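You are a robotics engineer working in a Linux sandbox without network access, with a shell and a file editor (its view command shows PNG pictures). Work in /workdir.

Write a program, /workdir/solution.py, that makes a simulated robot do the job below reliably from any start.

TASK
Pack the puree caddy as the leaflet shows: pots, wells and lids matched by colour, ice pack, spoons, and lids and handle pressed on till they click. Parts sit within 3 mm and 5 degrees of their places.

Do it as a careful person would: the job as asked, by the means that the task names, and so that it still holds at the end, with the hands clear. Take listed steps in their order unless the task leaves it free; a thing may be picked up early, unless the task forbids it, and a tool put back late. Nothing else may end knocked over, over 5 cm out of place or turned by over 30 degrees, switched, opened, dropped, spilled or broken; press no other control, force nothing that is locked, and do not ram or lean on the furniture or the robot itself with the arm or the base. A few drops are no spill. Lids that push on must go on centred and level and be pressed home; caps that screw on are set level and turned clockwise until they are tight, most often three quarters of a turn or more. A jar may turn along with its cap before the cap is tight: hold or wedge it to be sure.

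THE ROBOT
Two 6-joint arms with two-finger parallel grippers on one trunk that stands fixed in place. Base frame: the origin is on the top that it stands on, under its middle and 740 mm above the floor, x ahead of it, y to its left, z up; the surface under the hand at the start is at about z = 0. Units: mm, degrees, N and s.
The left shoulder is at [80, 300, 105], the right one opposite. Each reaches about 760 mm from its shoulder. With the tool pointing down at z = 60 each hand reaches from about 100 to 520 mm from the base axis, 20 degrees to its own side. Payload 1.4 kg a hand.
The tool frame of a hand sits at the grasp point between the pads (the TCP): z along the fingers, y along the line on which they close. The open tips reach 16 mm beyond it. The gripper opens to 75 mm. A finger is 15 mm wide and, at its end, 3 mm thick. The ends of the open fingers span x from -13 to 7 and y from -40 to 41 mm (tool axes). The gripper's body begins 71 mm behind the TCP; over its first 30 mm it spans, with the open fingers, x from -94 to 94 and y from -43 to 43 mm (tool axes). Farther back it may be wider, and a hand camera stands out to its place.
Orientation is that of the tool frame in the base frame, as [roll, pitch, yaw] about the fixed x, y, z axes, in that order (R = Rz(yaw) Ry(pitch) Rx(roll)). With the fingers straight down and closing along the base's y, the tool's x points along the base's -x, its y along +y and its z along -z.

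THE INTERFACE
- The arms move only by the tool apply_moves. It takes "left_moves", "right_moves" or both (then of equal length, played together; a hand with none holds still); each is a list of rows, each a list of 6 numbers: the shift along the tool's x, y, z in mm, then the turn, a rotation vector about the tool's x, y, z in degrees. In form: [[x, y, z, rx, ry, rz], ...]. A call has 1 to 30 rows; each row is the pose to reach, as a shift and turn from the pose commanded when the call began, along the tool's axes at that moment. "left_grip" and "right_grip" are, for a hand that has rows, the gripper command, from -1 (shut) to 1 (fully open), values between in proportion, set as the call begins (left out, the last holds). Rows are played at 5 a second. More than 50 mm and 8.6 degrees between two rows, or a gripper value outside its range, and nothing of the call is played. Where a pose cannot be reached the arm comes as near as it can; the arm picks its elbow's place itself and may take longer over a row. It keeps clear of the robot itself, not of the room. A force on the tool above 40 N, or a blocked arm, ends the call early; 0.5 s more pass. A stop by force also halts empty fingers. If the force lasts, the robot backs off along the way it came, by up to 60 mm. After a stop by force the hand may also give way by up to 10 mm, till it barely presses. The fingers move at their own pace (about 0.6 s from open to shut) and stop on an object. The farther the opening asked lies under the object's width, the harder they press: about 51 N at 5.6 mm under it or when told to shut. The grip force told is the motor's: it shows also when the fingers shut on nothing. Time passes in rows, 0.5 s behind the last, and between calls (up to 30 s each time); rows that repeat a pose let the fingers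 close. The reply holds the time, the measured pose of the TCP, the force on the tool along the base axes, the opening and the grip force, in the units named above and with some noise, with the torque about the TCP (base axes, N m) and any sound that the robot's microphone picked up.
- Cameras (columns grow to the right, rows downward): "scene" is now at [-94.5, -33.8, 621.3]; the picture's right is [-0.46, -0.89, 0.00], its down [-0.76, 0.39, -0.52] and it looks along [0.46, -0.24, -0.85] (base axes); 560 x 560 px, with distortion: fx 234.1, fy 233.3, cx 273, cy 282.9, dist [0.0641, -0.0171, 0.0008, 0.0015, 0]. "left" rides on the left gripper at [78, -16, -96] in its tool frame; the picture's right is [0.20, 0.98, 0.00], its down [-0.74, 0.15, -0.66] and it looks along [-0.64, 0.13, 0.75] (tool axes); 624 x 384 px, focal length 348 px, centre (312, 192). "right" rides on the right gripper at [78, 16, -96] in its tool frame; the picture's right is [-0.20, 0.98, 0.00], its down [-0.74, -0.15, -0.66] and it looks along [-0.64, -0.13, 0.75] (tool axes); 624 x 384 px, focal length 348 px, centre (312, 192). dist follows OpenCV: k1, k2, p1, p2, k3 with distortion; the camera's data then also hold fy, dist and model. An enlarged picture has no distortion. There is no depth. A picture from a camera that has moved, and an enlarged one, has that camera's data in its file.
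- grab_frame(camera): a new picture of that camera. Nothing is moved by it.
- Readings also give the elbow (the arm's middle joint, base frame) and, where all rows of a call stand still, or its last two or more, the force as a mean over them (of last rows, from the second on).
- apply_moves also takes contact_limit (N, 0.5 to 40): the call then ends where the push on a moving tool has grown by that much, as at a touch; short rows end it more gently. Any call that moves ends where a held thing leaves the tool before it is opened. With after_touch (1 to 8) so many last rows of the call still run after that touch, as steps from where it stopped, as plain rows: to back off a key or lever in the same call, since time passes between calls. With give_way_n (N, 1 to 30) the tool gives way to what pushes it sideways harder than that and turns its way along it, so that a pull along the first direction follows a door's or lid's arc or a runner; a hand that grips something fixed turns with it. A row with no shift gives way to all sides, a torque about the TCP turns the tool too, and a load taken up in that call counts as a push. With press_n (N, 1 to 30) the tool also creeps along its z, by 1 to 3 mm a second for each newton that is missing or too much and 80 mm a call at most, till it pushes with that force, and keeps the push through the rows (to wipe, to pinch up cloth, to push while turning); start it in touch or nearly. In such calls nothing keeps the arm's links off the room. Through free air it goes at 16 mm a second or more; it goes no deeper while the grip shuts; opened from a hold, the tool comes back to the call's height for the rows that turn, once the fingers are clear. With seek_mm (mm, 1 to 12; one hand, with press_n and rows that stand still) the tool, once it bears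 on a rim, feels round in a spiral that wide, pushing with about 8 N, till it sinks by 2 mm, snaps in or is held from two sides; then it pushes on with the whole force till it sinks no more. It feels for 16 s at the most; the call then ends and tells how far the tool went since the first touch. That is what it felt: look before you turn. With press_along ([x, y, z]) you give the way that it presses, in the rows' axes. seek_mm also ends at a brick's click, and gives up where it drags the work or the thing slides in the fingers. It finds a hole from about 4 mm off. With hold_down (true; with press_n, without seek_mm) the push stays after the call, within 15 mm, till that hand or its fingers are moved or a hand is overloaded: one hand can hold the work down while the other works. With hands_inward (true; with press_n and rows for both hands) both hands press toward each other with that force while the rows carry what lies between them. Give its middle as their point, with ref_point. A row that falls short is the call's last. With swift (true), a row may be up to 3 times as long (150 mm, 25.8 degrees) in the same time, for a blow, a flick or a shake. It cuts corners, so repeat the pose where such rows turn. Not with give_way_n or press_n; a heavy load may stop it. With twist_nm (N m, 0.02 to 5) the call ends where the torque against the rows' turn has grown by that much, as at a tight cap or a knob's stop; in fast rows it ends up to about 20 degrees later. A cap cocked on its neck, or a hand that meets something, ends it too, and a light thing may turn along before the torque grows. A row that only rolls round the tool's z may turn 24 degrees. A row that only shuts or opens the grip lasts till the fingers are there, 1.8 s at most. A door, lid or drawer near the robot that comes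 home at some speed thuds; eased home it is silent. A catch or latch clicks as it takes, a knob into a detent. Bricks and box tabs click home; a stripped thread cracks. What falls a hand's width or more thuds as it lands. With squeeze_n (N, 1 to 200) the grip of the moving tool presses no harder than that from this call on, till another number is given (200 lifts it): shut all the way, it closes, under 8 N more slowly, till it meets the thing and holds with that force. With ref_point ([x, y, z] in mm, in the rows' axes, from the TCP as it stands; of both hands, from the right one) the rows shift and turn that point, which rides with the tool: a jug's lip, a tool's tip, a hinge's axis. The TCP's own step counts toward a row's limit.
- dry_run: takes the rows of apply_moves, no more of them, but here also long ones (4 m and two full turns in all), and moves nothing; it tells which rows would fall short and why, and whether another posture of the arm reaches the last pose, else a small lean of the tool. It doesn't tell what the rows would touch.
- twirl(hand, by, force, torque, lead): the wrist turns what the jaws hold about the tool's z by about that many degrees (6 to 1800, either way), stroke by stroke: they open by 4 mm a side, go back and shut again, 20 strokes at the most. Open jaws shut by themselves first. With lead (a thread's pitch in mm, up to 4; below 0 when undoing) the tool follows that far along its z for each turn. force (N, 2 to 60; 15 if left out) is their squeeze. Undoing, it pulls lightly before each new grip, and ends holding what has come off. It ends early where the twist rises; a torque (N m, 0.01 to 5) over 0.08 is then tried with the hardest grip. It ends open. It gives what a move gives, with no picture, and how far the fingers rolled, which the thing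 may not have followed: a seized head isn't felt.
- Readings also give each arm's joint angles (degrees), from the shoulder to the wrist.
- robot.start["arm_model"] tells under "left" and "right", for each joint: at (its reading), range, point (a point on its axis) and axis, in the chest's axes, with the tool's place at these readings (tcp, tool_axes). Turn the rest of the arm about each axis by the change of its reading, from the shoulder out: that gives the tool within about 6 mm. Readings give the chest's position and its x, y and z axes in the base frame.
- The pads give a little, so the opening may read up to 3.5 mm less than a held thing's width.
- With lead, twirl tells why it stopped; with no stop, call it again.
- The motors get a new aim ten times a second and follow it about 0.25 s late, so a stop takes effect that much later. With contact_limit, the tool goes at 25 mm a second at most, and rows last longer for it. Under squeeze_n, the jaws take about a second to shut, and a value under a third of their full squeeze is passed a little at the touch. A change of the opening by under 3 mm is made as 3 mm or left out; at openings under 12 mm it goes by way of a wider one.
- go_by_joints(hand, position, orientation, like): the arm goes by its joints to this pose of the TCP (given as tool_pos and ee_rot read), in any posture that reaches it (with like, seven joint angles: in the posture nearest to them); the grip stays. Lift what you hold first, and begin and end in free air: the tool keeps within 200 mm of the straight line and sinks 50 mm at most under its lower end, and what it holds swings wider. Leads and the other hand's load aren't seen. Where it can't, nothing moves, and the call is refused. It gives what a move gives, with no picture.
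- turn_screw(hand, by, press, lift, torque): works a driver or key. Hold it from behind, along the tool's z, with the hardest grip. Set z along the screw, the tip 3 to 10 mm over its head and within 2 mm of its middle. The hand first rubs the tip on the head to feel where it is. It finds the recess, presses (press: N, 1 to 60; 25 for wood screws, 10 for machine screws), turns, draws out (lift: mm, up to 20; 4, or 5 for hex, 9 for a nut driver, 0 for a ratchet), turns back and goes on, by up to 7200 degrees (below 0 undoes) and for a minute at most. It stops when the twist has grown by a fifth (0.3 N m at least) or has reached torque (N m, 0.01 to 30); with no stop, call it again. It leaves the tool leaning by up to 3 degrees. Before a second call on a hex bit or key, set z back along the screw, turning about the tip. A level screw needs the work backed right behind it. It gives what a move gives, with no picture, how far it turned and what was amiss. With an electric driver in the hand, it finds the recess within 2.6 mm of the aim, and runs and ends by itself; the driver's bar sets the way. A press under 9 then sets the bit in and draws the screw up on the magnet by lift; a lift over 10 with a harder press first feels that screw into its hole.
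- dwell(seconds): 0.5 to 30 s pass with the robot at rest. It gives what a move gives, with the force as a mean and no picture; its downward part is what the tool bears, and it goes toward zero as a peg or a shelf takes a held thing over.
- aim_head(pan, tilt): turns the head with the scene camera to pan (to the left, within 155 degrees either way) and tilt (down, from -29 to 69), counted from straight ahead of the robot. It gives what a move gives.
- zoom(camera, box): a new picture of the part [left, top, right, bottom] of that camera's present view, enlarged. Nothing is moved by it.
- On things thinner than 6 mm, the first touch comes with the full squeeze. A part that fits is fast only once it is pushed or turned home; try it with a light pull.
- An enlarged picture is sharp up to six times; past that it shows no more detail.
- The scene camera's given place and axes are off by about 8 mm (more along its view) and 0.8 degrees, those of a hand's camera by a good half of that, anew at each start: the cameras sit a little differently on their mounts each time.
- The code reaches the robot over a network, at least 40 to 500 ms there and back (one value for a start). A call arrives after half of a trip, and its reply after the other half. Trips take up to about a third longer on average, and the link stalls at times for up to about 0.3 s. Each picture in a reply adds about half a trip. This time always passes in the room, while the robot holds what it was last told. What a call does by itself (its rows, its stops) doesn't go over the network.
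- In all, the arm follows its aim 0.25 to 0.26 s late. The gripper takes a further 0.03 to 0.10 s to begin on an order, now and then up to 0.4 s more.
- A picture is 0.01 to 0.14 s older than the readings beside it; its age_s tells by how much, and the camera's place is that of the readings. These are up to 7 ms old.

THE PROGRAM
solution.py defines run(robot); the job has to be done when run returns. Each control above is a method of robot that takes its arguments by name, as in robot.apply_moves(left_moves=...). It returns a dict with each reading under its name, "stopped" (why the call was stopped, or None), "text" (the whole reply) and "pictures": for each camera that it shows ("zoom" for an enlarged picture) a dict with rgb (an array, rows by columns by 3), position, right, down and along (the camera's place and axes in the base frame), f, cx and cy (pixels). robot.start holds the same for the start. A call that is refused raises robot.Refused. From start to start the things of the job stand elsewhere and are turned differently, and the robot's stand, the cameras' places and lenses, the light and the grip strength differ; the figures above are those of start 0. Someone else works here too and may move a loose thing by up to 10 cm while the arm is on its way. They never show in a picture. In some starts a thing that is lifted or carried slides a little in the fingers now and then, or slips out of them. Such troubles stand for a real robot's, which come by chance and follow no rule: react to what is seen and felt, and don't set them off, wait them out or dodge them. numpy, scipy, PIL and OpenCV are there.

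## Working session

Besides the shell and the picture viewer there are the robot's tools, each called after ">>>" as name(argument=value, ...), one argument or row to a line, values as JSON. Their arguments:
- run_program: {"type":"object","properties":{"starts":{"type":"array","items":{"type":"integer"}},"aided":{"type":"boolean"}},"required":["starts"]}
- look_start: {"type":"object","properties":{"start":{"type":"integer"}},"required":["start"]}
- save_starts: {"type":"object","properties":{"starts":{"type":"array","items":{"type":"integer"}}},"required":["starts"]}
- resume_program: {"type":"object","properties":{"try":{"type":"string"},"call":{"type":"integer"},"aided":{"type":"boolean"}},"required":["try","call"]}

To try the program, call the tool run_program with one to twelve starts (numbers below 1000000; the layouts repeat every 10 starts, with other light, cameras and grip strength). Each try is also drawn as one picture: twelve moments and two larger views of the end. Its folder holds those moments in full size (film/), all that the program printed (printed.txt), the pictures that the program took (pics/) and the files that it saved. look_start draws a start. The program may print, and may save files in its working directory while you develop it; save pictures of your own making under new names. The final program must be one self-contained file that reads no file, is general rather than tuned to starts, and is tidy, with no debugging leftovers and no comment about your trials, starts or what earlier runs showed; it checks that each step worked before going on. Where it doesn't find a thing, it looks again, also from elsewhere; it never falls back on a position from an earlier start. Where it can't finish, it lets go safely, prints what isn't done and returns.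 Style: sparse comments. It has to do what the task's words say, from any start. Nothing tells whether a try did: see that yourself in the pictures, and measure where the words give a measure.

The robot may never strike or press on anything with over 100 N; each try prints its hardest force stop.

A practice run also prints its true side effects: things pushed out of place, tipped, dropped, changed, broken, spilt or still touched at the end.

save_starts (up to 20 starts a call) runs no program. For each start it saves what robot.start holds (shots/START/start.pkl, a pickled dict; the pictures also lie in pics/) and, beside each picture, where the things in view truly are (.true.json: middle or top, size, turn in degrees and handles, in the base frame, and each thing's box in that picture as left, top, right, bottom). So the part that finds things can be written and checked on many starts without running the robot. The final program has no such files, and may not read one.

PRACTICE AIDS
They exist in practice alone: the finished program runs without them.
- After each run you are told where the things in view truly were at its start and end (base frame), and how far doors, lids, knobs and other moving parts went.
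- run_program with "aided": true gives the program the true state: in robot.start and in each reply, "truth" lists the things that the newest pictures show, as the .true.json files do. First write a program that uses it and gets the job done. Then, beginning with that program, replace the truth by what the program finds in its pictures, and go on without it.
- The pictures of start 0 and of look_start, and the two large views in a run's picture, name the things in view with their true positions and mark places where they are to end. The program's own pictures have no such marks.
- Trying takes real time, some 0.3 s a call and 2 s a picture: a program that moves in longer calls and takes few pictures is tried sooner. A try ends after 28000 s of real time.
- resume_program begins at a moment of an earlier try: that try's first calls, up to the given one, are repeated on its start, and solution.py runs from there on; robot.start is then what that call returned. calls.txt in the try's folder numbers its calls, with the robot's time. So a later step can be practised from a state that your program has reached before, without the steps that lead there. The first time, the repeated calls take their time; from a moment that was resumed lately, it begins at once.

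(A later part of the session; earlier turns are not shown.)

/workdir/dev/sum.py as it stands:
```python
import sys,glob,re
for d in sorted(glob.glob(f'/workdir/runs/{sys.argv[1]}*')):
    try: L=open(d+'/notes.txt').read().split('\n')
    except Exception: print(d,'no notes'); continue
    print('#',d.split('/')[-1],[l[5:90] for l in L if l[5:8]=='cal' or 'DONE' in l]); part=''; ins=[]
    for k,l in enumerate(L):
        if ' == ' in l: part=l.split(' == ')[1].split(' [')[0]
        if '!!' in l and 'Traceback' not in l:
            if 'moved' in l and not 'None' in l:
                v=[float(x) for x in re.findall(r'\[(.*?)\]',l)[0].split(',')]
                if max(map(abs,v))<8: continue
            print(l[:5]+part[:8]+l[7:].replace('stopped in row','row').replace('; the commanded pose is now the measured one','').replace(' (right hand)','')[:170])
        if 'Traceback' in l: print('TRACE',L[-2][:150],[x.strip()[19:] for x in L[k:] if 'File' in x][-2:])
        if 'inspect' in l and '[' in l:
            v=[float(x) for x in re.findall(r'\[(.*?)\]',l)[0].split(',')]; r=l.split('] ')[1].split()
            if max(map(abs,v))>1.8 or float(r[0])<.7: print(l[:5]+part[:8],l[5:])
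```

>>> run_program(
  starts=[610,611,612,614,615,616,618,620,623,627,629],
)

```text
start 610: the program ran to its end; ended at 646 s after 508 calls; force stops 0; side effects: none; picture: runs/046_start610/film.png
truly, at the start (base frame, mm): puree caddy middle [284.0, -241.0, 15.0], turned -91.0 degrees; carrot puree pot middle [318.0, 69.0, 39.0], turned -112.0 degrees; pea puree pot middle [238.0, -32.0, 39.0], turned -92.0 degrees; plum puree pot middle [323.0, -27.0, 39.0], turned -72.0 degrees; banana puree pot middle [233.0, 64.0, 39.0], turned -52.0 degrees; ice pack middle [420.0, 26.0, 35.0], turned -87.0 degrees; feeding spoon middle [395.0, -440.0, 71.0], turned -90.0 degrees; feeding spoon middle [395.0, -520.0, 71.0], turned -90.0 degrees; orange pot lid middle [240.0, -528.0, 15.0], turned -90.0 degrees; green pot lid middle [325.0, -432.0, 15.0], turned -90.0 degrees; purple pot lid middle [240.0, -432.0, 15.0], turned -90.0 degrees; yellow pot lid middle [325.0, -528.0, 15.0], turned -90.0 degrees; caddy handle middle [437.0, -480.0, 70.0], turned -90.0 degrees; right caddy parts board middle [325.0, -480.0, 17.0], turned -90.0 degrees; small laundry bin middle [305.0, -735.0, 38.0], turned -90.0 degrees; orange t-shirt middle [317.0, -742.0, 33.0], its own corners (two of the hem, then the upper outer ends) [[262.0, -773.0, 6.0], [273.0, -707.0, 6.0], [298.0, -658.0, 8.0], [345.0, -766.0, 5.0]], the middle of its top edge [317.0, -680.0, 31.0], 21% lying open
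truly, at the end (base frame, mm): puree caddy middle [284.0, -242.0, 15.0], turned -91.0 degrees; carrot puree pot middle [334.0, -200.0, 31.0], turned -91.0 degrees; pea puree pot middle [332.0, -285.0, 31.0], turned -91.0 degrees; plum puree pot middle [234.0, -198.0, 31.0], turned -92.0 degrees; banana puree pot middle [234.0, -282.0, 31.0], turned -91.0 degrees; ice pack middle [283.0, -241.0, 37.0], turned -91.0 degrees; feeding spoon middle [229.0, -340.0, 66.0], turned -90.0 degrees; feeding spoon middle [333.0, -343.0, 66.0], turned -91.0 degrees; orange pot lid middle [334.0, -200.0, 55.0], turned -70.0 degrees; green pot lid middle [332.0, -285.0, 55.0], turned -90.0 degrees; purple pot lid middle [234.0, -198.0, 55.0], turned -30.0 degrees; yellow pot lid middle [234.0, -282.0, 55.0], turned -109.0 degrees; caddy handle middle [284.0, -242.0, 67.0], turned -91.0 degrees; right caddy parts board middle [325.0, -480.0, 17.0], turned -90.0 degrees; small laundry bin middle [305.0, -735.0, 38.0], turned -90.0 degrees; orange t-shirt middle [317.0, -742.0, 33.0], its own corners (two of the hem, then the upper outer ends) [[262.0, -773.0, 6.0], [273.0, -707.0, 6.0], [298.0, -658.0, 8.0], [345.0, -766.0, 5.0]], the middle of its top edge [317.0, -680.0, 31.0], 21% lying open
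The caddy is packed.

start 611: the program ran to its end; ended at 644 s after 556 calls; force stops 0; side effects: none; picture: runs/046_start611/film.png
truly, at the start (base frame, mm): puree caddy middle [279.0, -237.0, 15.0], turned -95.0 degrees; carrot puree pot middle [330.0, 59.0, 39.0], turned -112.0 degrees; pea puree pot middle [250.0, -41.0, 39.0], turned -92.0 degrees; plum puree pot middle [335.0, -37.0, 39.0], turned -72.0 degrees; banana puree pot middle [245.0, 55.0, 39.0], turned -52.0 degrees; ice pack middle [432.0, 16.0, 35.0], turned -87.0 degrees; feeding spoon middle [395.0, -440.0, 71.0], turned -90.0 degrees; feeding spoon middle [395.0, -520.0, 71.0], turned -90.0 degrees; orange pot lid middle [240.0, -528.0, 15.0], turned -90.0 degrees; green pot lid middle [325.0, -432.0, 15.0], turned -90.0 degrees; purple pot lid middle [240.0, -432.0, 15.0], turned -90.0 degrees; yellow pot lid middle [325.0, -528.0, 15.0], turned -90.0 degrees; caddy handle middle [437.0, -480.0, 70.0], turned -90.0 degrees; right caddy parts board middle [325.0, -480.0, 17.0], turned -90.0 degrees; small laundry bin middle [305.0, -735.0, 38.0], turned -90.0 degrees; orange t-shirt middle [317.0, -742.0, 33.0], its own corners (two of the hem, then the upper outer ends) [[262.0, -773.0, 6.0], [273.0, -707.0, 6.0], [298.0, -658.0, 8.0], [345.0, -766.0, 5.0]], the middle of its top edge [317.0, -680.0, 31.0], 21% lying open
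truly, at the end (base frame, mm): puree caddy middle [279.0, -238.0, 15.0], turned -95.0 degrees; carrot puree pot middle [331.0, -199.0, 31.0], turned -95.0 degrees; pea puree pot middle [325.0, -283.0, 31.0], turned -94.0 degrees; plum puree pot middle [233.0, -192.0, 31.0], turned -97.0 degrees; banana puree pot middle [225.0, -276.0, 31.0], turned -96.0 degrees; ice pack middle [278.0, -239.0, 37.0], turned -95.0 degrees; feeding spoon middle [218.0, -333.0, 66.0], turned -95.0 degrees; feeding spoon middle [322.0, -342.0, 66.0], turned -95.0 degrees; orange pot lid middle [331.0, -199.0, 55.0], turned -30.0 degrees; green pot lid middle [325.0, -283.0, 55.0], turned -73.0 degrees; purple pot lid middle [233.0, -192.0, 55.0], turned -30.0 degrees; yellow pot lid middle [225.0, -276.0, 55.0], turned -111.0 degrees; caddy handle middle [279.0, -238.0, 67.0], turned -95.0 degrees; right caddy parts board middle [325.0, -480.0, 17.0], turned -90.0 degrees; small laundry bin middle [305.0, -735.0, 38.0], turned -90.0 degrees; orange t-shirt middle [317.0, -742.0, 33.0], its own corners (two of the hem, then the upper outer ends) [[262.0, -773.0, 6.0], [273.0, -707.0, 6.0], [298.0, -658.0, 8.0], [345.0, -766.0, 5.0]], the middle of its top edge [317.0, -680.0, 31.0], 21% lying open
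The caddy is packed.

start 612: the program ran to its end; ended at 670 s after 567 calls; force stops 0; side effects: none; picture: runs/046_start612/film.png
truly, at the start (base frame, mm): puree caddy middle [288.0, -231.0, 15.0], turned -93.0 degrees; carrot puree pot middle [324.0, 58.0, 39.0], turned -115.0 degrees; pea puree pot middle [239.0, -38.0, 39.0], turned -95.0 degrees; plum puree pot middle [324.0, -38.0, 39.0], turned -75.0 degrees; banana puree pot middle [239.0, 58.0, 39.0], turned -55.0 degrees; ice pack middle [424.0, 10.0, 35.0], turned -90.0 degrees; feeding spoon middle [399.0, -448.0, 71.0], turned -95.0 degrees; feeding spoon middle [392.0, -528.0, 71.0], turned -95.0 degrees; orange pot lid middle [237.0, -522.0, 15.0], turned -95.0 degrees; green pot lid middle [330.0, -434.0, 15.0], turned -95.0 degrees; purple pot lid middle [245.0, -427.0, 15.0], turned -95.0 degrees; yellow pot lid middle [321.0, -530.0, 15.0], turned -95.0 degrees; caddy handle middle [437.0, -492.0, 70.0], turned -95.0 degrees; right caddy parts board middle [326.0, -482.0, 17.0], turned -95.0 degrees; small laundry bin middle [305.0, -735.0, 38.0], turned -90.0 degrees; orange t-shirt middle [317.0, -742.0, 33.0], its own corners (two of the hem, then the upper outer ends) [[262.0, -773.0, 6.0], [273.0, -707.0, 6.0], [298.0, -658.0, 8.0], [345.0, -766.0, 5.0]], the middle of its top edge [317.0, -680.0, 31.0], 21% lying open
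truly, at the end (base frame, mm): puree caddy middle [288.0, -231.0, 15.0], turned -93.0 degrees; carrot puree pot middle [340.0, -191.0, 31.0], turned -91.0 degrees; pea puree pot middle [335.0, -276.0, 31.0], turned -94.0 degrees; plum puree pot middle [239.0, -187.0, 31.0], turned -93.0 degrees; banana puree pot middle [236.0, -271.0, 31.0], turned -93.0 degrees; ice pack middle [288.0, -232.0, 37.0], turned -93.0 degrees; feeding spoon middle [231.0, -328.0, 66.0], turned -93.0 degrees; feeding spoon middle [335.0, -334.0, 66.0], turned -94.0 degrees; orange pot lid middle [340.0, -191.0, 55.0], turned -53.0 degrees; green pot lid middle [335.0, -276.0, 55.0], turned -75.0 degrees; purple pot lid middle [239.0, -187.0, 55.0], turned -14.0 degrees; yellow pot lid middle [236.0, -271.0, 55.0], turned -56.0 degrees; caddy handle middle [288.0, -231.0, 67.0], turned -93.0 degrees; right caddy parts board middle [326.0, -482.0, 17.0], turned -95.0 degrees; small laundry bin middle [305.0, -735.0, 38.0], turned -90.0 degrees; orange t-shirt middle [317.0, -742.0, 33.0], its own corners (two of the hem, then the upper outer ends) [[262.0, -773.0, 6.0], [273.0, -707.0, 6.0], [298.0, -658.0, 8.0], [345.0, -766.0, 5.0]], the middle of its top edge [317.0, -680.0, 31.0], 21% lying open
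The caddy is packed.

start 614: the program ran to its end; ended at 579 s after 533 calls; force stops 0; side effects: none; picture: runs/046_start614/film.png
truly, at the start (base frame, mm): puree caddy middle [262.0, -242.0, 15.0], turned -89.0 degrees; carrot puree pot middle [315.0, 65.0, 39.0], turned -109.0 degrees; pea puree pot middle [240.0, -39.0, 39.0], turned -89.0 degrees; plum puree pot middle [325.0, -31.0, 39.0], turned -69.0 degrees; banana puree pot middle [230.0, 56.0, 39.0], turned -49.0 degrees; ice pack middle [419.0, 27.0, 35.0], turned -84.0 degrees; feeding spoon middle [392.0, -442.0, 71.0], turned -89.0 degrees; feeding spoon middle [393.0, -522.0, 71.0], turned -89.0 degrees; orange pot lid middle [238.0, -532.0, 15.0], turned -89.0 degrees; green pot lid middle [322.0, -435.0, 15.0], turned -89.0 degrees; purple pot lid middle [237.0, -436.0, 15.0], turned -89.0 degrees; yellow pot lid middle [323.0, -531.0, 15.0], turned -89.0 degrees; caddy handle middle [435.0, -481.0, 70.0], turned -89.0 degrees; right caddy parts board middle [323.0, -483.0, 17.0], turned -89.0 degrees; small laundry bin middle [305.0, -735.0, 38.0], turned -90.0 degrees; orange t-shirt middle [317.0, -742.0, 33.0], its own corners (two of the hem, then the upper outer ends) [[262.0, -773.0, 6.0], [273.0, -707.0, 6.0], [298.0, -658.0, 8.0], [345.0, -766.0, 5.0]], the middle of its top edge [317.0, -680.0, 31.0], 21% lying open
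truly, at the end (base frame, mm): puree caddy middle [262.0, -243.0, 15.0], turned -89.0 degrees; carrot puree pot middle [311.0, -200.0, 31.0], turned -89.0 degrees; pea puree pot middle [313.0, -284.0, 31.0], turned -90.0 degrees; plum puree pot middle [211.0, -202.0, 31.0], turned -90.0 degrees; banana puree pot middle [212.0, -285.0, 31.0], turned -89.0 degrees; ice pack middle [261.0, -243.0, 37.0], turned -89.0 degrees; feeding spoon middle [211.0, -343.0, 66.0], turned -90.0 degrees; feeding spoon middle [315.0, -342.0, 66.0], turned -91.0 degrees; orange pot lid middle [311.0, -200.0, 55.0], turned -69.0 degrees; green pot lid middle [313.0, -284.0, 55.0], turned -89.0 degrees; purple pot lid middle [211.0, -202.0, 55.0], turned -9.0 degrees; yellow pot lid middle [212.0, -285.0, 55.0], turned -109.0 degrees; caddy handle middle [262.0, -243.0, 67.0], turned -89.0 degrees; right caddy parts board middle [323.0, -483.0, 17.0], turned -89.0 degrees; small laundry bin middle [305.0, -735.0, 38.0], turned -90.0 degrees; orange t-shirt middle [317.0, -742.0, 33.0], its own corners (two of the hem, then the upper outer ends) [[262.0, -773.0, 6.0], [273.0, -707.0, 6.0], [298.0, -658.0, 8.0], [345.0, -766.0, 5.0]], the middle of its top edge [317.0, -680.0, 31.0], 21% lying open
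The caddy is packed.

start 615: the program ran to its end; ended at 689 s after 620 calls; force stops 0; side effects: none; picture: runs/046_start615/film.png
truly, at the start (base frame, mm): puree caddy middle [284.0, -240.0, 15.0], turned -93.0 degrees; carrot puree pot middle [329.0, 63.0, 39.0], turned -112.0 degrees; pea puree pot middle [249.0, -37.0, 39.0], turned -92.0 degrees; plum puree pot middle [333.0, -33.0, 39.0], turned -72.0 degrees; banana puree pot middle [244.0, 59.0, 39.0], turned -52.0 degrees; ice pack middle [431.0, 20.0, 35.0], turned -87.0 degrees; feeding spoon middle [397.0, -448.0, 71.0], turned -89.0 degrees; feeding spoon middle [398.0, -528.0, 71.0], turned -89.0 degrees; orange pot lid middle [244.0, -539.0, 15.0], turned -89.0 degrees; green pot lid middle [327.0, -442.0, 15.0], turned -89.0 degrees; purple pot lid middle [242.0, -443.0, 15.0], turned -89.0 degrees; yellow pot lid middle [329.0, -537.0, 15.0], turned -89.0 degrees; caddy handle middle [440.0, -487.0, 70.0], turned -89.0 degrees; right caddy parts board middle [328.0, -490.0, 17.0], turned -89.0 degrees; small laundry bin middle [305.0, -735.0, 38.0], turned -90.0 degrees; orange t-shirt middle [317.0, -742.0, 33.0], its own corners (two of the hem, then the upper outer ends) [[262.0, -773.0, 6.0], [273.0, -707.0, 6.0], [298.0, -658.0, 8.0], [345.0, -766.0, 5.0]], the middle of its top edge [317.0, -680.0, 31.0], 21% lying open
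truly, at the end (base frame, mm): puree caddy middle [284.0, -240.0, 15.0], turned -93.0 degrees; carrot puree pot middle [335.0, -200.0, 31.0], turned -91.0 degrees; pea puree pot middle [332.0, -285.0, 31.0], turned -93.0 degrees; plum puree pot middle [235.0, -197.0, 31.0], turned -93.0 degrees; banana puree pot middle [233.0, -281.0, 31.0], turned -93.0 degrees; ice pack middle [284.0, -241.0, 37.0], turned -93.0 degrees; feeding spoon middle [227.0, -338.0, 66.0], turned -92.0 degrees; feeding spoon middle [331.0, -342.0, 66.0], turned -92.0 degrees; orange pot lid middle [335.0, -200.0, 55.0], turned -61.0 degrees; green pot lid middle [332.0, -285.0, 55.0], turned -88.0 degrees; purple pot lid middle [235.0, -197.0, 55.0], turned -9.0 degrees; yellow pot lid middle [233.0, -281.0, 55.0], turned -108.0 degrees; caddy handle middle [284.0, -240.0, 67.0], turned -92.0 degrees; right caddy parts board middle [328.0, -490.0, 17.0], turned -89.0 degrees; small laundry bin middle [305.0, -735.0, 38.0], turned -90.0 degrees; orange t-shirt middle [317.0, -742.0, 33.0], its own corners (two of the hem, then the upper outer ends) [[262.0, -773.0, 6.0], [273.0, -707.0, 6.0], [298.0, -658.0, 8.0], [345.0, -766.0, 5.0]], the middle of its top edge [317.0, -680.0, 31.0], 21% lying open
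Trying again: the pea pot slipped out of the fingers.
The caddy is packed.

start 616: the program ran to its end; ended at 752 s after 559 calls; force stops 0; side effects: none; picture: runs/046_start616/film.png
truly, at the start (base frame, mm): puree caddy middle [293.0, -243.0, 15.0], turned -90.0 degrees; carrot puree pot middle [338.0, 72.0, 39.0], turned -119.0 degrees; pea puree pot middle [247.0, -18.0, 39.0], turned -99.0 degrees; plum puree pot middle [332.0, -24.0, 39.0], turned -79.0 degrees; banana puree pot middle [254.0, 78.0, 39.0], turned -59.0 degrees; ice pack middle [435.0, 17.0, 35.0], turned -94.0 degrees; feeding spoon middle [393.0, -440.0, 71.0], turned -89.0 degrees; feeding spoon middle [394.0, -520.0, 71.0], turned -89.0 degrees; orange pot lid middle [239.0, -529.0, 15.0], turned -89.0 degrees; green pot lid middle [323.0, -432.0, 15.0], turned -89.0 degrees; purple pot lid middle [238.0, -433.0, 15.0], turned -89.0 degrees; yellow pot lid middle [324.0, -528.0, 15.0], turned -89.0 degrees; caddy handle middle [435.0, -479.0, 70.0], turned -89.0 degrees; right caddy parts board middle [323.0, -480.0, 17.0], turned -89.0 degrees; small laundry bin middle [305.0, -735.0, 38.0], turned -90.0 degrees; orange t-shirt middle [317.0, -742.0, 33.0], its own corners (two of the hem, then the upper outer ends) [[262.0, -773.0, 6.0], [273.0, -707.0, 6.0], [298.0, -658.0, 8.0], [345.0, -766.0, 5.0]], the middle of its top edge [317.0, -680.0, 31.0], 21% lying open
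truly, at the end (base frame, mm): puree caddy middle [293.0, -243.0, 15.0], turned -90.0 degrees; carrot puree pot middle [342.0, -200.0, 31.0], turned -89.0 degrees; pea puree pot middle [343.0, -284.0, 31.0], turned -89.0 degrees; plum puree pot middle [243.0, -202.0, 31.0], turned -90.0 degrees; banana puree pot middle [243.0, -285.0, 31.0], turned -90.0 degrees; ice pack middle [292.0, -242.0, 37.0], turned -89.0 degrees; feeding spoon middle [241.0, -343.0, 66.0], turned -89.0 degrees; feeding spoon middle [345.0, -343.0, 66.0], turned -89.0 degrees; orange pot lid middle [342.0, -200.0, 55.0], turned -50.0 degrees; green pot lid middle [343.0, -284.0, 55.0], turned -70.0 degrees; purple pot lid middle [243.0, -202.0, 55.0], turned -35.0 degrees; yellow pot lid middle [243.0, -285.0, 55.0], turned -41.0 degrees; caddy handle middle [293.0, -243.0, 67.0], turned -90.0 degrees; right caddy parts board middle [324.0, -481.0, 17.0], turned -89.0 degrees; small laundry bin middle [305.0, -735.0, 38.0], turned -90.0 degrees; orange t-shirt middle [317.0, -742.0, 33.0], its own corners (two of the hem, then the upper outer ends) [[262.0, -773.0, 6.0], [273.0, -707.0, 6.0], [298.0, -658.0, 8.0], [345.0, -766.0, 5.0]], the middle of its top edge [317.0, -680.0, 31.0], 21% lying open
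The caddy is packed.

start 618: the program ran to its end; ended at 471 s after 521 calls; force stops 0; side effects: none; picture: runs/046_start618/film.png
truly, at the start (base frame, mm): puree caddy middle [288.0, -237.0, 15.0], turned -95.0 degrees; carrot puree pot middle [331.0, 65.0, 39.0], turned -121.0 degrees; pea puree pot middle [237.0, -22.0, 39.0], turned -101.0 degrees; plum puree pot middle [321.0, -31.0, 39.0], turned -81.0 degrees; banana puree pot middle [246.0, 73.0, 39.0], turned -61.0 degrees; ice pack middle [426.0, 7.0, 35.0], turned -96.0 degrees; feeding spoon middle [395.0, -440.0, 71.0], turned -90.0 degrees; feeding spoon middle [395.0, -520.0, 71.0], turned -90.0 degrees; orange pot lid middle [240.0, -528.0, 15.0], turned -90.0 degrees; green pot lid middle [325.0, -432.0, 15.0], turned -90.0 degrees; purple pot lid middle [240.0, -432.0, 15.0], turned -90.0 degrees; yellow pot lid middle [325.0, -528.0, 15.0], turned -90.0 degrees; caddy handle middle [437.0, -480.0, 70.0], turned -90.0 degrees; right caddy parts board middle [325.0, -480.0, 17.0], turned -90.0 degrees; small laundry bin middle [305.0, -735.0, 38.0], turned -90.0 degrees; orange t-shirt middle [317.0, -742.0, 33.0], its own corners (two of the hem, then the upper outer ends) [[262.0, -773.0, 6.0], [273.0, -707.0, 6.0], [298.0, -658.0, 8.0], [345.0, -766.0, 5.0]], the middle of its top edge [317.0, -680.0, 31.0], 21% lying open
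truly, at the end (base frame, mm): puree caddy middle [288.0, -237.0, 15.0], turned -95.0 degrees; carrot puree pot middle [342.0, -200.0, 31.0], turned -94.0 degrees; pea puree pot middle [336.0, -284.0, 31.0], turned -96.0 degrees; plum puree pot middle [241.0, -191.0, 31.0], turned -94.0 degrees; banana puree pot middle [106.0, -75.0, 25.0], turned 155.0 degrees; ice pack middle [426.0, 7.0, 35.0], turned -96.0 degrees; feeding spoon middle [395.0, -440.0, 71.0], turned -90.0 degrees; feeding spoon middle [395.0, -520.0, 71.0], turned -90.0 degrees; orange pot lid middle [240.0, -528.0, 15.0], turned -90.0 degrees; green pot lid middle [325.0, -432.0, 15.0], turned -90.0 degrees; purple pot lid middle [240.0, -432.0, 15.0], turned -90.0 degrees; yellow pot lid middle [325.0, -528.0, 15.0], turned -90.0 degrees; caddy handle middle [437.0, -480.0, 70.0], turned -90.0 degrees; right caddy parts board middle [325.0, -480.0, 17.0], turned -90.0 degrees; small laundry bin middle [305.0, -735.0, 38.0], turned -90.0 degrees; orange t-shirt middle [317.0, -742.0, 33.0], its own corners (two of the hem, then the upper outer ends) [[262.0, -773.0, 6.0], [273.0, -707.0, 6.0], [298.0, -658.0, 8.0], [345.0, -766.0, 5.0]], the middle of its top edge [317.0, -680.0, 31.0], 21% lying open
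Trying again: the banana pot slipped out of the fingers.
Trying again: the banana pot slipped out of the fingers.
Trying again: there is no free way for the hand.
Trying again: there is no free way for the hand.
Trying again: there is no free way for the hand.
Trying again: there is no free way for the hand.
Trying again: there is no free way for the hand.
Stopped: the banana pot could not be packed.
Not packed: banana pot, orange lid, green lid, purple lid, yellow lid, ice pack, far spoon, near spoon, handle.

start 620: the program ran to its end; ended at 597 s after 545 calls; force stops 0; side effects: none; picture: runs/046_start620/film.png
truly, at the start (base frame, mm): puree caddy middle [284.0, -241.0, 15.0], turned -91.0 degrees; carrot puree pot middle [318.0, 69.0, 39.0], turned -112.0 degrees; pea puree pot middle [238.0, -32.0, 39.0], turned -92.0 degrees; plum puree pot middle [323.0, -27.0, 39.0], turned -72.0 degrees; banana puree pot middle [233.0, 64.0, 39.0], turned -52.0 degrees; ice pack middle [420.0, 26.0, 35.0], turned -87.0 degrees; feeding spoon middle [395.0, -440.0, 71.0], turned -90.0 degrees; feeding spoon middle [395.0, -520.0, 71.0], turned -90.0 degrees; orange pot lid middle [240.0, -528.0, 15.0], turned -90.0 degrees; green pot lid middle [325.0, -432.0, 15.0], turned -90.0 degrees; purple pot lid middle [240.0, -432.0, 15.0], turned -90.0 degrees; yellow pot lid middle [325.0, -528.0, 15.0], turned -90.0 degrees; caddy handle middle [437.0, -480.0, 70.0], turned -90.0 degrees; right caddy parts board middle [325.0, -480.0, 17.0], turned -90.0 degrees; small laundry bin middle [305.0, -735.0, 38.0], turned -90.0 degrees; orange t-shirt middle [317.0, -742.0, 33.0], its own corners (two of the hem, then the upper outer ends)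 [[262.0, -773.0, 6.0], [273.0, -707.0, 6.0], [298.0, -658.0, 8.0], [345.0, -766.0, 5.0]], the middle of its top edge [317.0, -680.0, 31.0], 21% lying open
truly, at the end (base frame, mm): puree caddy middle [284.0, -241.0, 15.0], turned -91.0 degrees; carrot puree pot middle [334.0, -200.0, 31.0], turned -90.0 degrees; pea puree pot middle [333.0, -285.0, 31.0], turned -91.0 degrees; plum puree pot middle [235.0, -199.0, 31.0], turned -92.0 degrees; banana puree pot middle [232.0, -283.0, 31.0], turned -92.0 degrees; ice pack middle [284.0, -242.0, 37.0], turned -91.0 degrees; feeding spoon middle [229.0, -340.0, 66.0], turned -91.0 degrees; feeding spoon middle [333.0, -343.0, 66.0], turned -92.0 degrees; orange pot lid middle [334.0, -200.0, 55.0], turned -70.0 degrees; green pot lid middle [333.0, -285.0, 55.0], turned -90.0 degrees; purple pot lid middle [235.0, -199.0, 55.0], turned -30.0 degrees; yellow pot lid middle [232.0, -283.0, 55.0], turned -30.0 degrees; caddy handle middle [284.0, -241.0, 67.0], turned -91.0 degrees; right caddy parts board middle [325.0, -480.0, 17.0], turned -90.0 degrees; small laundry bin middle [305.0, -735.0, 38.0], turned -90.0 degrees; orange t-shirt middle [317.0, -742.0, 33.0], its own corners (two of the hem, then the upper outer ends) [[262.0, -773.0, 6.0], [273.0, -707.0, 6.0], [298.0, -658.0, 8.0], [345.0, -766.0, 5.0]], the middle of its top edge [317.0, -680.0, 31.0], 21% lying open
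The caddy is packed.

start 623: the simulator could not run this start; take another

start 627: the program ran to its end; ended at 527 s after 498 calls; force stops 0; side effects: none; picture: runs/046_start627/film.png
truly, at the start (base frame, mm): puree caddy middle [290.0, -225.0, 15.0], turned -96.0 degrees; carrot puree pot middle [330.0, 66.0, 39.0], turned -116.0 degrees; pea puree pot middle [244.0, -29.0, 39.0], turned -96.0 degrees; plum puree pot middle [329.0, -30.0, 39.0], turned -76.0 degrees; banana puree pot middle [245.0, 67.0, 39.0], turned -56.0 degrees; ice pack middle [429.0, 16.0, 35.0], turned -91.0 degrees; feeding spoon middle [376.0, -431.0, 71.0], turned -89.0 degrees; feeding spoon middle [378.0, -511.0, 71.0], turned -89.0 degrees; orange pot lid middle [223.0, -522.0, 15.0], turned -89.0 degrees; green pot lid middle [306.0, -425.0, 15.0], turned -89.0 degrees; purple pot lid middle [221.0, -426.0, 15.0], turned -89.0 degrees; yellow pot lid middle [308.0, -521.0, 15.0], turned -89.0 degrees; caddy handle middle [419.0, -471.0, 70.0], turned -89.0 degrees; right caddy parts board middle [307.0, -473.0, 17.0], turned -89.0 degrees; small laundry bin middle [305.0, -735.0, 38.0], turned -90.0 degrees; orange t-shirt middle [317.0, -742.0, 33.0], its own corners (two of the hem, then the upper outer ends) [[262.0, -773.0, 6.0], [273.0, -707.0, 6.0], [298.0, -658.0, 8.0], [345.0, -766.0, 5.0]], the middle of its top edge [317.0, -680.0, 31.0], 21% lying open
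truly, at the end (base frame, mm): puree caddy middle [244.0, -215.0, 15.0], turned -95.0 degrees; carrot puree pot middle [296.0, -177.0, 31.0], turned -95.0 degrees; pea puree pot middle [290.0, -261.0, 31.0], turned -94.0 degrees; plum puree pot middle [198.0, -169.0, 31.0], turned -95.0 degrees; banana puree pot middle [191.0, -252.0, 31.0], turned -95.0 degrees; ice pack middle [244.0, -216.0, 37.0], turned -95.0 degrees; feeding spoon middle [376.0, -433.0, 71.0], turned -66.0 degrees; feeding spoon middle [287.0, -318.0, 66.0], turned -95.0 degrees; orange pot lid middle [296.0, -177.0, 55.0], turned -29.0 degrees; green pot lid middle [290.0, -261.0, 55.0], turned -68.0 degrees; purple pot lid middle [198.0, -169.0, 55.0], turned -29.0 degrees; yellow pot lid middle [191.0, -252.0, 55.0], turned -109.0 degrees; caddy handle middle [419.0, -471.0, 70.0], turned -89.0 degrees; right caddy parts board middle [307.0, -473.0, 17.0], turned -89.0 degrees; small laundry bin middle [305.0, -735.0, 38.0], turned -90.0 degrees; orange t-shirt middle [317.0, -742.0, 33.0], its own corners (two of the hem, then the upper outer ends) [[262.0, -773.0, 6.0], [273.0, -707.0, 6.0], [298.0, -658.0, 8.0], [345.0, -766.0, 5.0]], the middle of its top edge [317.0, -680.0, 31.0], 21% lying open
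Trying again: there is no free way for the hand.
Trying again: there is no free way for the hand.
Trying again: there is no free way for the hand.
Trying again: there is no free way for the hand.
Trying again: there is no free way for the hand.
Trying again: there is no free way for the hand.
Trying again: there is no free way for the hand.
Stopped: the near spoon could not be packed.
Not packed: near spoon, handle.

start 629: the program ran to its end; ended at 579 s after 537 calls; force stops 0; side effects: none; picture: runs/046_start629/film.png
truly, at the start (base frame, mm): puree caddy middle [281.0, -231.0, 15.0], turned -87.0 degrees; carrot puree pot middle [332.0, 70.0, 39.0], turned -115.0 degrees; pea puree pot middle [247.0, -26.0, 39.0], turned -95.0 degrees; plum puree pot middle [332.0, -26.0, 39.0], turned -75.0 degrees; banana puree pot middle [247.0, 70.0, 39.0], turned -55.0 degrees; ice pack middle [432.0, 22.0, 35.0], turned -90.0 degrees; feeding spoon middle [382.0, -442.0, 71.0], turned -87.0 degrees; feeding spoon middle [386.0, -522.0, 71.0], turned -87.0 degrees; orange pot lid middle [232.0, -538.0, 15.0], turned -87.0 degrees; green pot lid middle [312.0, -438.0, 15.0], turned -87.0 degrees; purple pot lid middle [227.0, -442.0, 15.0], turned -87.0 degrees; yellow pot lid middle [317.0, -533.0, 15.0], turned -87.0 degrees; caddy handle middle [426.0, -479.0, 70.0], turned -87.0 degrees; right caddy parts board middle [314.0, -485.0, 17.0], turned -87.0 degrees; small laundry bin middle [305.0, -735.0, 38.0], turned -90.0 degrees; orange t-shirt middle [317.0, -742.0, 33.0], its own corners (two of the hem, then the upper outer ends) [[262.0, -773.0, 6.0], [273.0, -707.0, 6.0], [298.0, -658.0, 8.0], [345.0, -766.0, 5.0]], the middle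 of its top edge [317.0, -680.0, 31.0], 21% lying open
truly, at the end (base frame, mm): puree caddy middle [281.0, -231.0, 15.0], turned -87.0 degrees; carrot puree pot middle [328.0, -187.0, 31.0], turned -87.0 degrees; pea puree pot middle [332.0, -271.0, 31.0], turned -88.0 degrees; plum puree pot middle [229.0, -192.0, 31.0], turned -88.0 degrees; banana puree pot middle [234.0, -276.0, 31.0], turned -88.0 degrees; ice pack middle [281.0, -231.0, 37.0], turned -87.0 degrees; feeding spoon middle [233.0, -333.0, 66.0], turned -87.0 degrees; feeding spoon middle [337.0, -330.0, 66.0], turned -87.0 degrees; orange pot lid middle [328.0, -187.0, 55.0], turned -67.0 degrees; green pot lid middle [332.0, -271.0, 55.0], turned -87.0 degrees; purple pot lid middle [229.0, -192.0, 55.0], turned -7.0 degrees; yellow pot lid middle [234.0, -276.0, 55.0], turned -107.0 degrees; caddy handle middle [281.0, -231.0, 67.0], turned -87.0 degrees; right caddy parts board middle [314.0, -486.0, 17.0], turned -87.0 degrees; small laundry bin middle [305.0, -735.0, 38.0], turned -90.0 degrees; orange t-shirt middle [317.0, -742.0, 33.0], its own corners (two of the hem, then the upper outer ends) [[262.0, -773.0, 6.0], [273.0, -707.0, 6.0], [298.0, -658.0, 8.0], [345.0, -766.0, 5.0]], the middle of its top edge [317.0, -680.0, 31.0], 21% lying open
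The caddy is packed.
```

```bash
cd /workdir && python3 dev/sum.py 046 | grep -v measure_held | cut -c1-200; echo; grep -A60 "== banana" runs/046_start618/notes.txt | grep -v "caddy_views" | cut -c1-250 | head -50; echo; tail -28 runs/046_start627/notes.txt | cut -c1-200
```

```text
# 046_start610 ['cal [277.2,-244.,30.] -91.47 16 [-5.,-10.8]', 'DONE The caddy is packed.']
 198 plum pot body [223.3,-285.6,52.,0.,0.,18.5]
# 046_start611 ['cal [285.6,-240.6,30.] -94.92 16 [6.3,-10.7]', 'DONE The caddy is packed.']
 196 plum pot   inspect [1.4,0.1,-0.9,-0.1,0.7,-2.1] 0.98 218.00
 203 banana p moved banana pot [14.6,-57.6,0.2,-2.]
 203 banana p body [229.2,-279.,52.,0.,0.,15.1]
# 046_start612 ['cal [277.5,-234.1,30.] -93.41 16 [-11.6,-4.7]', 'DONE The caddy is packed.']
 576 near spo lower False [-3.1,0.9,23.,0.,0.,-0.3] [-0.1,0.1,17.3]
# 046_start614 ['cal [262.1,-242.1,30.] -89.57 16 [4.2,4.]', 'DONE The caddy is packed.']
 303 green li   inspect [1.9,-0.3,-0.7,-0.2,-0.7,-0.] 0.94 226.00
# 046_start615 ['cal [275.,-238.7,30.] -92.62 16 [-10.2,8.3]', 'DONE The caddy is packed.']
 125 pea pot STOP row 6: the held thing left the tool [239.6,-128.5,128.3] [-0.5,0.5,0.1] 14.60
 126 pea pot Trying again: the pea pot slipped out of the fingers.
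 232 plum pot body [220.2,-279.3,52.,0.,0.,17.4]
 355 purple l moved near spoon [-18.3,6.7,0.3,2.5]
 544 far spoo lower False [-3.2,0.7,22.9,0.1,0.1,0.] [-0.1,0.8,19.1]
# 046_start616 ['cal [299.2,-242.3,30.] -89.66 16 [29.8,-11.9]', 'DONE The caddy is packed.']
# 046_start618 ['cal [307.6,-239.9,30.] -94.72 16 [17.9,-6.1]']
 211 banana p STOP row 5: the held thing left the tool [238.1,-30.5,128.6] [0.1,0.,-0.8] 23.90
 212 banana p Trying again: the banana pot slipped out of the fingers.
 261 banana p STOP row 8: the held thing left the tool [234.8,-140.1,130.1] [-0.5,1.2,-0.1] 21.50
 263 banana p Trying again: the banana pot slipped out of the fingers.
 285 banana p body [117.9,-97.2,28.4,0.,-30.,64.6]
 285 banana p body [117.8,-97.4,28.,-0.,-35.,64.6]
 285 banana p body [117.8,-97.6,27.5,-0.,-40.,64.6]
 285 banana p body [121.8,-89.1,28.4,0.,-30.,64.6]
 285 banana p body [121.7,-89.3,27.9,-0.,-35.,64.6]
 285 banana p body [121.6,-89.5,27.5,-0.,-40.,64.6]
 285 banana p body [125.7,-81.,28.3,0.,-30.,64.6]
 285 banana p Trying again: there is no free way for the hand.
 334 banana p body [117.8,-96.9,28.3,0.,-30.,64.4]
 334 banana p body [117.7,-97.1,27.9,-0.,-35.,64.4]
 334 banana p body [117.6,-97.3,27.4,-0.,-40.,64.4]
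 334 banana p body [121.7,-88.8,28.3,0.,-30.,64.4]
 334 banana p body [121.6,-89.,27.9,-0.,-35.,64.4]
 334 banana p body [121.5,-89.2,27.4,-0.,-40.,64.4]
 334 banana p body [125.6,-80.7,28.3,0.,-30.,64.4]
 334 banana p body [125.5,-80.9,27.8,-0.,-35.,64.4]
 334 banana p body [125.4,-81.1,27.4,-0.,-40.,64.4]
 334 banana p Trying again: there is no free way for the hand.
 368 banana p body [117.8,-97.1,28.5,-0.,-30.,64.2]
 368 banana p body [117.7,-97.3,28.,-0.,-35.,64.2]
 368 banana p body [117.6,-97.4,27.5,0.,-40.,64.2]
 368 banana p body [121.7,-89.,28.4,-0.,-30.,64.2]
 368 banana p body [121.6,-89.2,27.9,-0.,-35.,64.2]
 368 banana p body [121.5,-89.3,27.4,0.,-40.,64.2]
 368 banana p body [125.6,-80.9,28.3,-0.,-30.,64.2]
 368 banana p Trying again: there is no free way for the hand.
 417 banana p body [118.9,-96.9,27.3,-0.,-30.,65.7]
 417 banana p body [118.8,-97.1,26.8,-0.,-35.,65.7]
 417 banana p body [118.7,-97.2,26.3,0.,-40.,65.7]
 417 banana p body [122.6,-88.7,27.3,-0.,-30.,65.7]
 417 banana p body [122.5,-88.9,26.8,-0.,-35.,65.7]
 417 banana p body [122.4,-89.,26.3,0.,-40.,65.7]
 417 banana p body [126.3,-80.5,27.3,-0.,-30.,65.7]
 417 banana p body [126.2,-80.7,26.8,-0.,-35.,65.7]
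 417 banana p body [126.1,-80.8,26.4,0.,-40.,65.7]
 417 banana p Trying again: there is no free way for the hand.
 451 banana p body [117.9,-97.1,28.1,-0.,-30.,64.3]
 451 banana p body [117.8,-97.3,27.7,0.,-35.,64.3]
 451 banana p body [117.8,-97.4,27.2,0.,-40.,64.3]
 451 banana p body [121.8,-88.9,28.,-0.,-30.,64.3]
 451 banana p body [121.7,-89.2,27.5,0.,-35.,64.3]
 451 banana p body [121.7,-89.3,27.1,0.,-40.,64.3]
 451 banana p body [125.7,-80.8,27.8,-0.,-30.,64.3]
 451 banana p Trying again: there is no free way for the hand.
 464 banana p Stopped: the banana pot could not be packed.
 470 banana p Not packed: banana pot, orange lid, green lid, purple lid, yellow lid, ice pack, far spoon, near spoon, handle.
# 046_start620 ['cal [277.2,-244.,30.] -91.34 16 [-5.2,-1.4]', 'DONE The caddy is packed.']
 352 purple l body [220.7,-289.3,67.5,0.,-25.,38.7]
# 046_start627 ['cal [253.7,-216.4,30.] -95.29 15 [29.2,8.3]']
  15  cal [235.,-221.9,30.] -93.89 0 [5.2,-2.5]
  15  no visit [155.,-351.9,130.,0.,0.,50.]
 497 near spo Trying again: there is no free way for the hand.
 497 near spo Trying again: there is no free way for the hand.
 497 near spo Trying again: there is no free way for the hand.
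 497 near spo Trying again: there is no free way for the hand.
 497 near spo Trying again: there is no free way for the hand.
 497 near spo Trying again: there is no free way for the hand.
 497 near spo Trying again: there is no free way for the hand.
 497 near spo Stopped: the near spoon could not be packed.
 519 near spo lower False [-0.1,0.1,23.6,-0.1,-0.5,0.1] [1.9,-0.3,16.]
 527 near spo Not packed: near spoon, handle.
# 046_start629 ['cal [270.9,-229.8,30.] -87.77 16 [4.9,-18.1]', 'DONE The caddy is packed.']

 188 == banana pot [264.6,70.4,14.2] -59.73 yaw 50 lean 5 twist 0
 206 !!measure_held [5.7,-0.,-0.2,0.1,-12.3,-0.]
 211 !! STOP stopped in row 5 (right hand): the held thing left the tool; the commanded pose is now the measured one [238.1,-30.5,128.6] [0.1,0.,-0.8] 23.90
 212 !! Trying again: the banana pot slipped out of the fingers.
 218 survey cart[361,-203,6,-95] peat[355,-286,6,-96] plut[261,-194,6,-94] bant[257,39,14,-58] orad[260,-530,9,-95] gred[345,-434,9,-95] purd[260,-435,9,-95] yeld[345,-531,9,-95] icek[447,5,4,-96] farn[416,-443,11,-90] nean[415,-523,11,-90] hane[456,
 236 == banana pot [257.8,38.4,13.9] -57.73 yaw 12 lean 0 twist 0
 256   measure_held [0.9,0.3,-2.5,-0.5,0.4,-0.]
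 261 !! STOP stopped in row 8 (right hand): the held thing left the tool; the commanded pose is now the measured one [234.8,-140.1,130.1] [-0.5,1.2,-0.1] 21.50
 263 !! Trying again: the banana pot slipped out of the fingers.
 285 !! body [117.9,-97.2,28.4,0.,-30.,64.6]
 285 !! body [117.8,-97.4,28.,-0.,-35.,64.6]
 285 !! body [117.8,-97.6,27.5,-0.,-40.,64.6]
 285 !! body [121.8,-89.1,28.4,0.,-30.,64.6]
 285 !! body [121.7,-89.3,27.9,-0.,-35.,64.6]
 285 !! body [121.6,-89.5,27.5,-0.,-40.,64.6]
 285 !! body [125.7,-81.,28.3,0.,-30.,64.6]
 285 !! Trying again: there is no free way for the hand.
 299 survey cart[361,-203,6,-95] peat[355,-286,6,-96] plut[261,-194,6,-94] bantNone orad[260,-530,9,-95] gred[345,-434,9,-95] purd[260,-435,9,-95] yeld[345,-531,9,-95] icek[447,5,4,-96] farn[416,-443,11,-90] nean[415,-523,11,-90] hane[456,-481,13,-90
 305 survey cart[361,-203,6,-95] peat[355,-286,6,-96] plut[261,-194,6,-94] bantNone orad[260,-530,9,-95] gred[345,-434,9,-95] purd[260,-435,9,-95] yeld[345,-531,9,-95] icek[447,5,4,-96] farn[416,-443,11,-90] nean[415,-523,11,-90] hane[456,-481,13,-90
 308 survey cart[361,-203,6,-95] peat[355,-286,6,-96] plut[261,-194,6,-94] bantNone orad[260,-530,9,-95] gred[345,-434,9,-95] purd[260,-435,9,-95] yeld[345,-531,9,-95] icek[447,5,4,-96] farn[416,-443,11,-90] nean[415,-523,11,-90] hane[456,-481,13,-90
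 312 survey cart[361,-203,6,-95] peat[355,-286,6,-96] plut[261,-194,6,-94] bantNone orad[260,-530,9,-95] gred[345,-434,9,-95] purd[260,-435,9,-95] yeld[345,-531,9,-95] icek[447,5,4,-96] farn[416,-443,11,-90] nean[415,-523,11,-90] hane[456,-481,13,-90
 315 survey cart[361,-203,6,-95] peat[355,-286,6,-96] plut[261,-194,6,-94] bantNone orad[260,-530,9,-95] gred[345,-434,9,-95] purd[260,-435,9,-95] yeld[345,-531,9,-95] icek[447,5,4,-96] farn[416,-443,11,-90] nean[415,-523,11,-90] hane[456,-481,13,-90
 319 survey cart[361,-203,6,-95] peat[355,-286,6,-96] plut[261,-194,6,-94] bantNone orad[260,-530,9,-95] gred[345,-434,9,-95] purd[260,-435,9,-95] yeld[345,-531,9,-95] icek[447,5,4,-96] farn[416,-443,11,-90] nean[415,-523,11,-90] hane[456,-481,13,-90
 334 !! body [117.8,-96.9,28.3,0.,-30.,64.4]
 334 !! body [117.7,-97.1,27.9,-0.,-35.,64.4]
 334 !! body [117.6,-97.3,27.4,-0.,-40.,64.4]
 334 !! body [121.7,-88.8,28.3,0.,-30.,64.4]
 334 !! body [121.6,-89.,27.9,-0.,-35.,64.4]
 334 !! body [121.5,-89.2,27.4,-0.,-40.,64.4]
 334 !! body [125.6,-80.7,28.3,0.,-30.,64.4]
 334 !! body [125.5,-80.9,27.8,-0.,-35.,64.4]
 334 !! body [125.4,-81.1,27.4,-0.,-40.,64.4]
 334 !! Trying again: there is no free way for the hand.
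 368 !! body [117.8,-97.1,28.5,-0.,-30.,64.2]
 368 !! body [117.7,-97.3,28.,-0.,-35.,64.2]
 368 !! body [117.6,-97.4,27.5,0.,-40.,64.2]
 368 !! body [121.7,-89.,28.4,-0.,-30.,64.2]
 368 !! body [121.6,-89.2,27.9,-0.,-35.,64.2]
 368 !! body [121.5,-89.3,27.4,0.,-40.,64.2]
 368 !! body [125.6,-80.9,28.3,-0.,-30.,64.2]
 368 !! Trying again: there is no free way for the hand.
 382 survey cart[361,-203,6,-95] peat[355,-286,6,-96] plut[261,-194,6,-94] bantNone orad[260,-530,9,-95] gred[345,-434,9,-95] purd[260,-435,9,-95] yeld[345,-531,9,-95] icek[447,5,4,-96] farn[416,-443,11,-90] nean[415,-523,11,-90] hane[456,-481,13,-90
 387 survey cart[361,-203,6,-95] peat[355,-286,6,-96] plut[261,-194,6,-94] bantNone orad[260,-530,9,-95] gred[345,-434,9,-95] purd[260,-435,9,-95] yeld[345,-531,9,-95] icek[447,5,4,-96] farn[416,-443,11,-90] nean[415,-523,11,-90] hane[456,-481,13,-90
 390 survey cart[361,-203,6,-95] peat[355,-286,6,-96] plut[261,-194,6,-94] bantNone orad[260,-530,9,-95] gred[345,-434,9,-95] purd[260,-435,9,-95] yeld[345,-531,9,-95] icek[447,5,4,-96] farn[416,-443,11,-90] nean[415,-523,11,-90] hane[456,-481,13,-90
 395 survey cart[361,-203,6,-95] peat[355,-286,6,-96] plut[261,-194,6,-94] bantNone orad[260,-530,9,-95] gred[345,-434,9,-95] purd[260,-435,9,-95] yeld[345,-531,9,-95] icek[447,5,4,-96] farn[416,-443,11,-90] nean[415,-523,11,-90] hane[456,-481,13,-90
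 398 survey cart[361,-203,6,-95] peat[355,-286,6,-96] plut[261,-194,6,-94] bantNone orad[260,-530,9,-95] gred[345,-434,9,-95] purd[260,-435,9,-95] yeld[345,-531,9,-95] icek[447,5,4,-96] farn[416,-443,11,-90] nean[415,-523,11,-90] hane[456,-481,13,-90
 401 survey cart[361,-203,6,-95] peat[355,-286,6,-96] plut[261,-194,6,-94] bantNone orad[260,-530,9,-95] gred[345,-434,9,-95] purd[260,-435,9,-95] yeld[345,-531,9,-95] icek[447,5,4,-96] farn[416,-443,11,-90] nean[415,-523,11,-90] hane[456,-481,13,-90
 417 !! body [118.9,-96.9,27.3,-0.,-30.,65.7]
 417 !! body [118.8,-97.1,26.8,-0.,-35.,65.7]
 417 !! body [118.7,-97.2,26.3,0.,-40.,65.7]

 396   measure_held [0.2,0.7,-1.9,1.7,0.4,-0.5]
 403   caddy_views [0.1,0.,0.,0.1,0.6,-0.,0.,-0.1,0.1]
 403   measure_held [-0.9,-0.2,0.4,-2.,-0.3,0.5]
 416   lower True [-0.6,-0.2,0.3,-0.1,0.2,-0.] [-3.3,-1.9,4.8]
 420   caddy_views [-0.1,0.,0.,0.2,0.6,0.2,-0.,-0.,0.1]
 420   inspect [0.1,-1.2,0.2,-0.4,0.3,0.] 0.97 222.00
 423 == far spoon [383.,-512.9,10.9] -89.54 yaw -89 lean 15 twist 0
 445   measure_held [-1.,-0.8,0.7,0.,0.2,0.]
 449   caddy_views [-0.,-0.,-0.,0.,0.,0.2,-0.1,0.1,-0.1]
 449   measure_held [1.1,0.2,-0.9,0.2,-0.2,-0.1]
 462   lower True [0.1,-0.7,0.2,-0.1,-0.1,-0.2] [2.4,0.4,10.3]
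 466   caddy_views [0.,0.,0.,-0.2,-0.2,-0.1,-0.1,0.1,-0.1]
 466   inspect [-0.5,0.1,0.2,-0.3,-0.1,-0.] 0.94 136.00
 468 == near spoon [390.,-433.7,10.6] -89.11 yaw -89 lean 10 twist 0
 471 !! moved near spoon [-5.6,-1.4,-0.1,-0.4]
 489   measure_held [-1.2,-1.1,1.3,0.2,0.5,0.]
 497   caddy_views [-0.,0.,-0.,0.4,-0.,0.3,-0.2,-0.4,0.1]
 497 !!measure_held [-2.3,1.9,-4.2,-0.5,1.6,0.]
 497 !! Trying again: there is no free way for the hand.
 497 !! Trying again: there is no free way for the hand.
 497 !! Trying again: there is no free way for the hand.
 497 !! Trying again: there is no free way for the hand.
 497 !! Trying again: there is no free way for the hand.
 497 !! Trying again: there is no free way for the hand.
 497 !! Trying again: there is no free way for the hand.
 497 !! Stopped: the near spoon could not be packed.
 519 !! lower False [-0.1,0.1,23.6,-0.1,-0.5,0.1] [1.9,-0.3,16.]
 527 !! Not packed: near spoon, handle.
```

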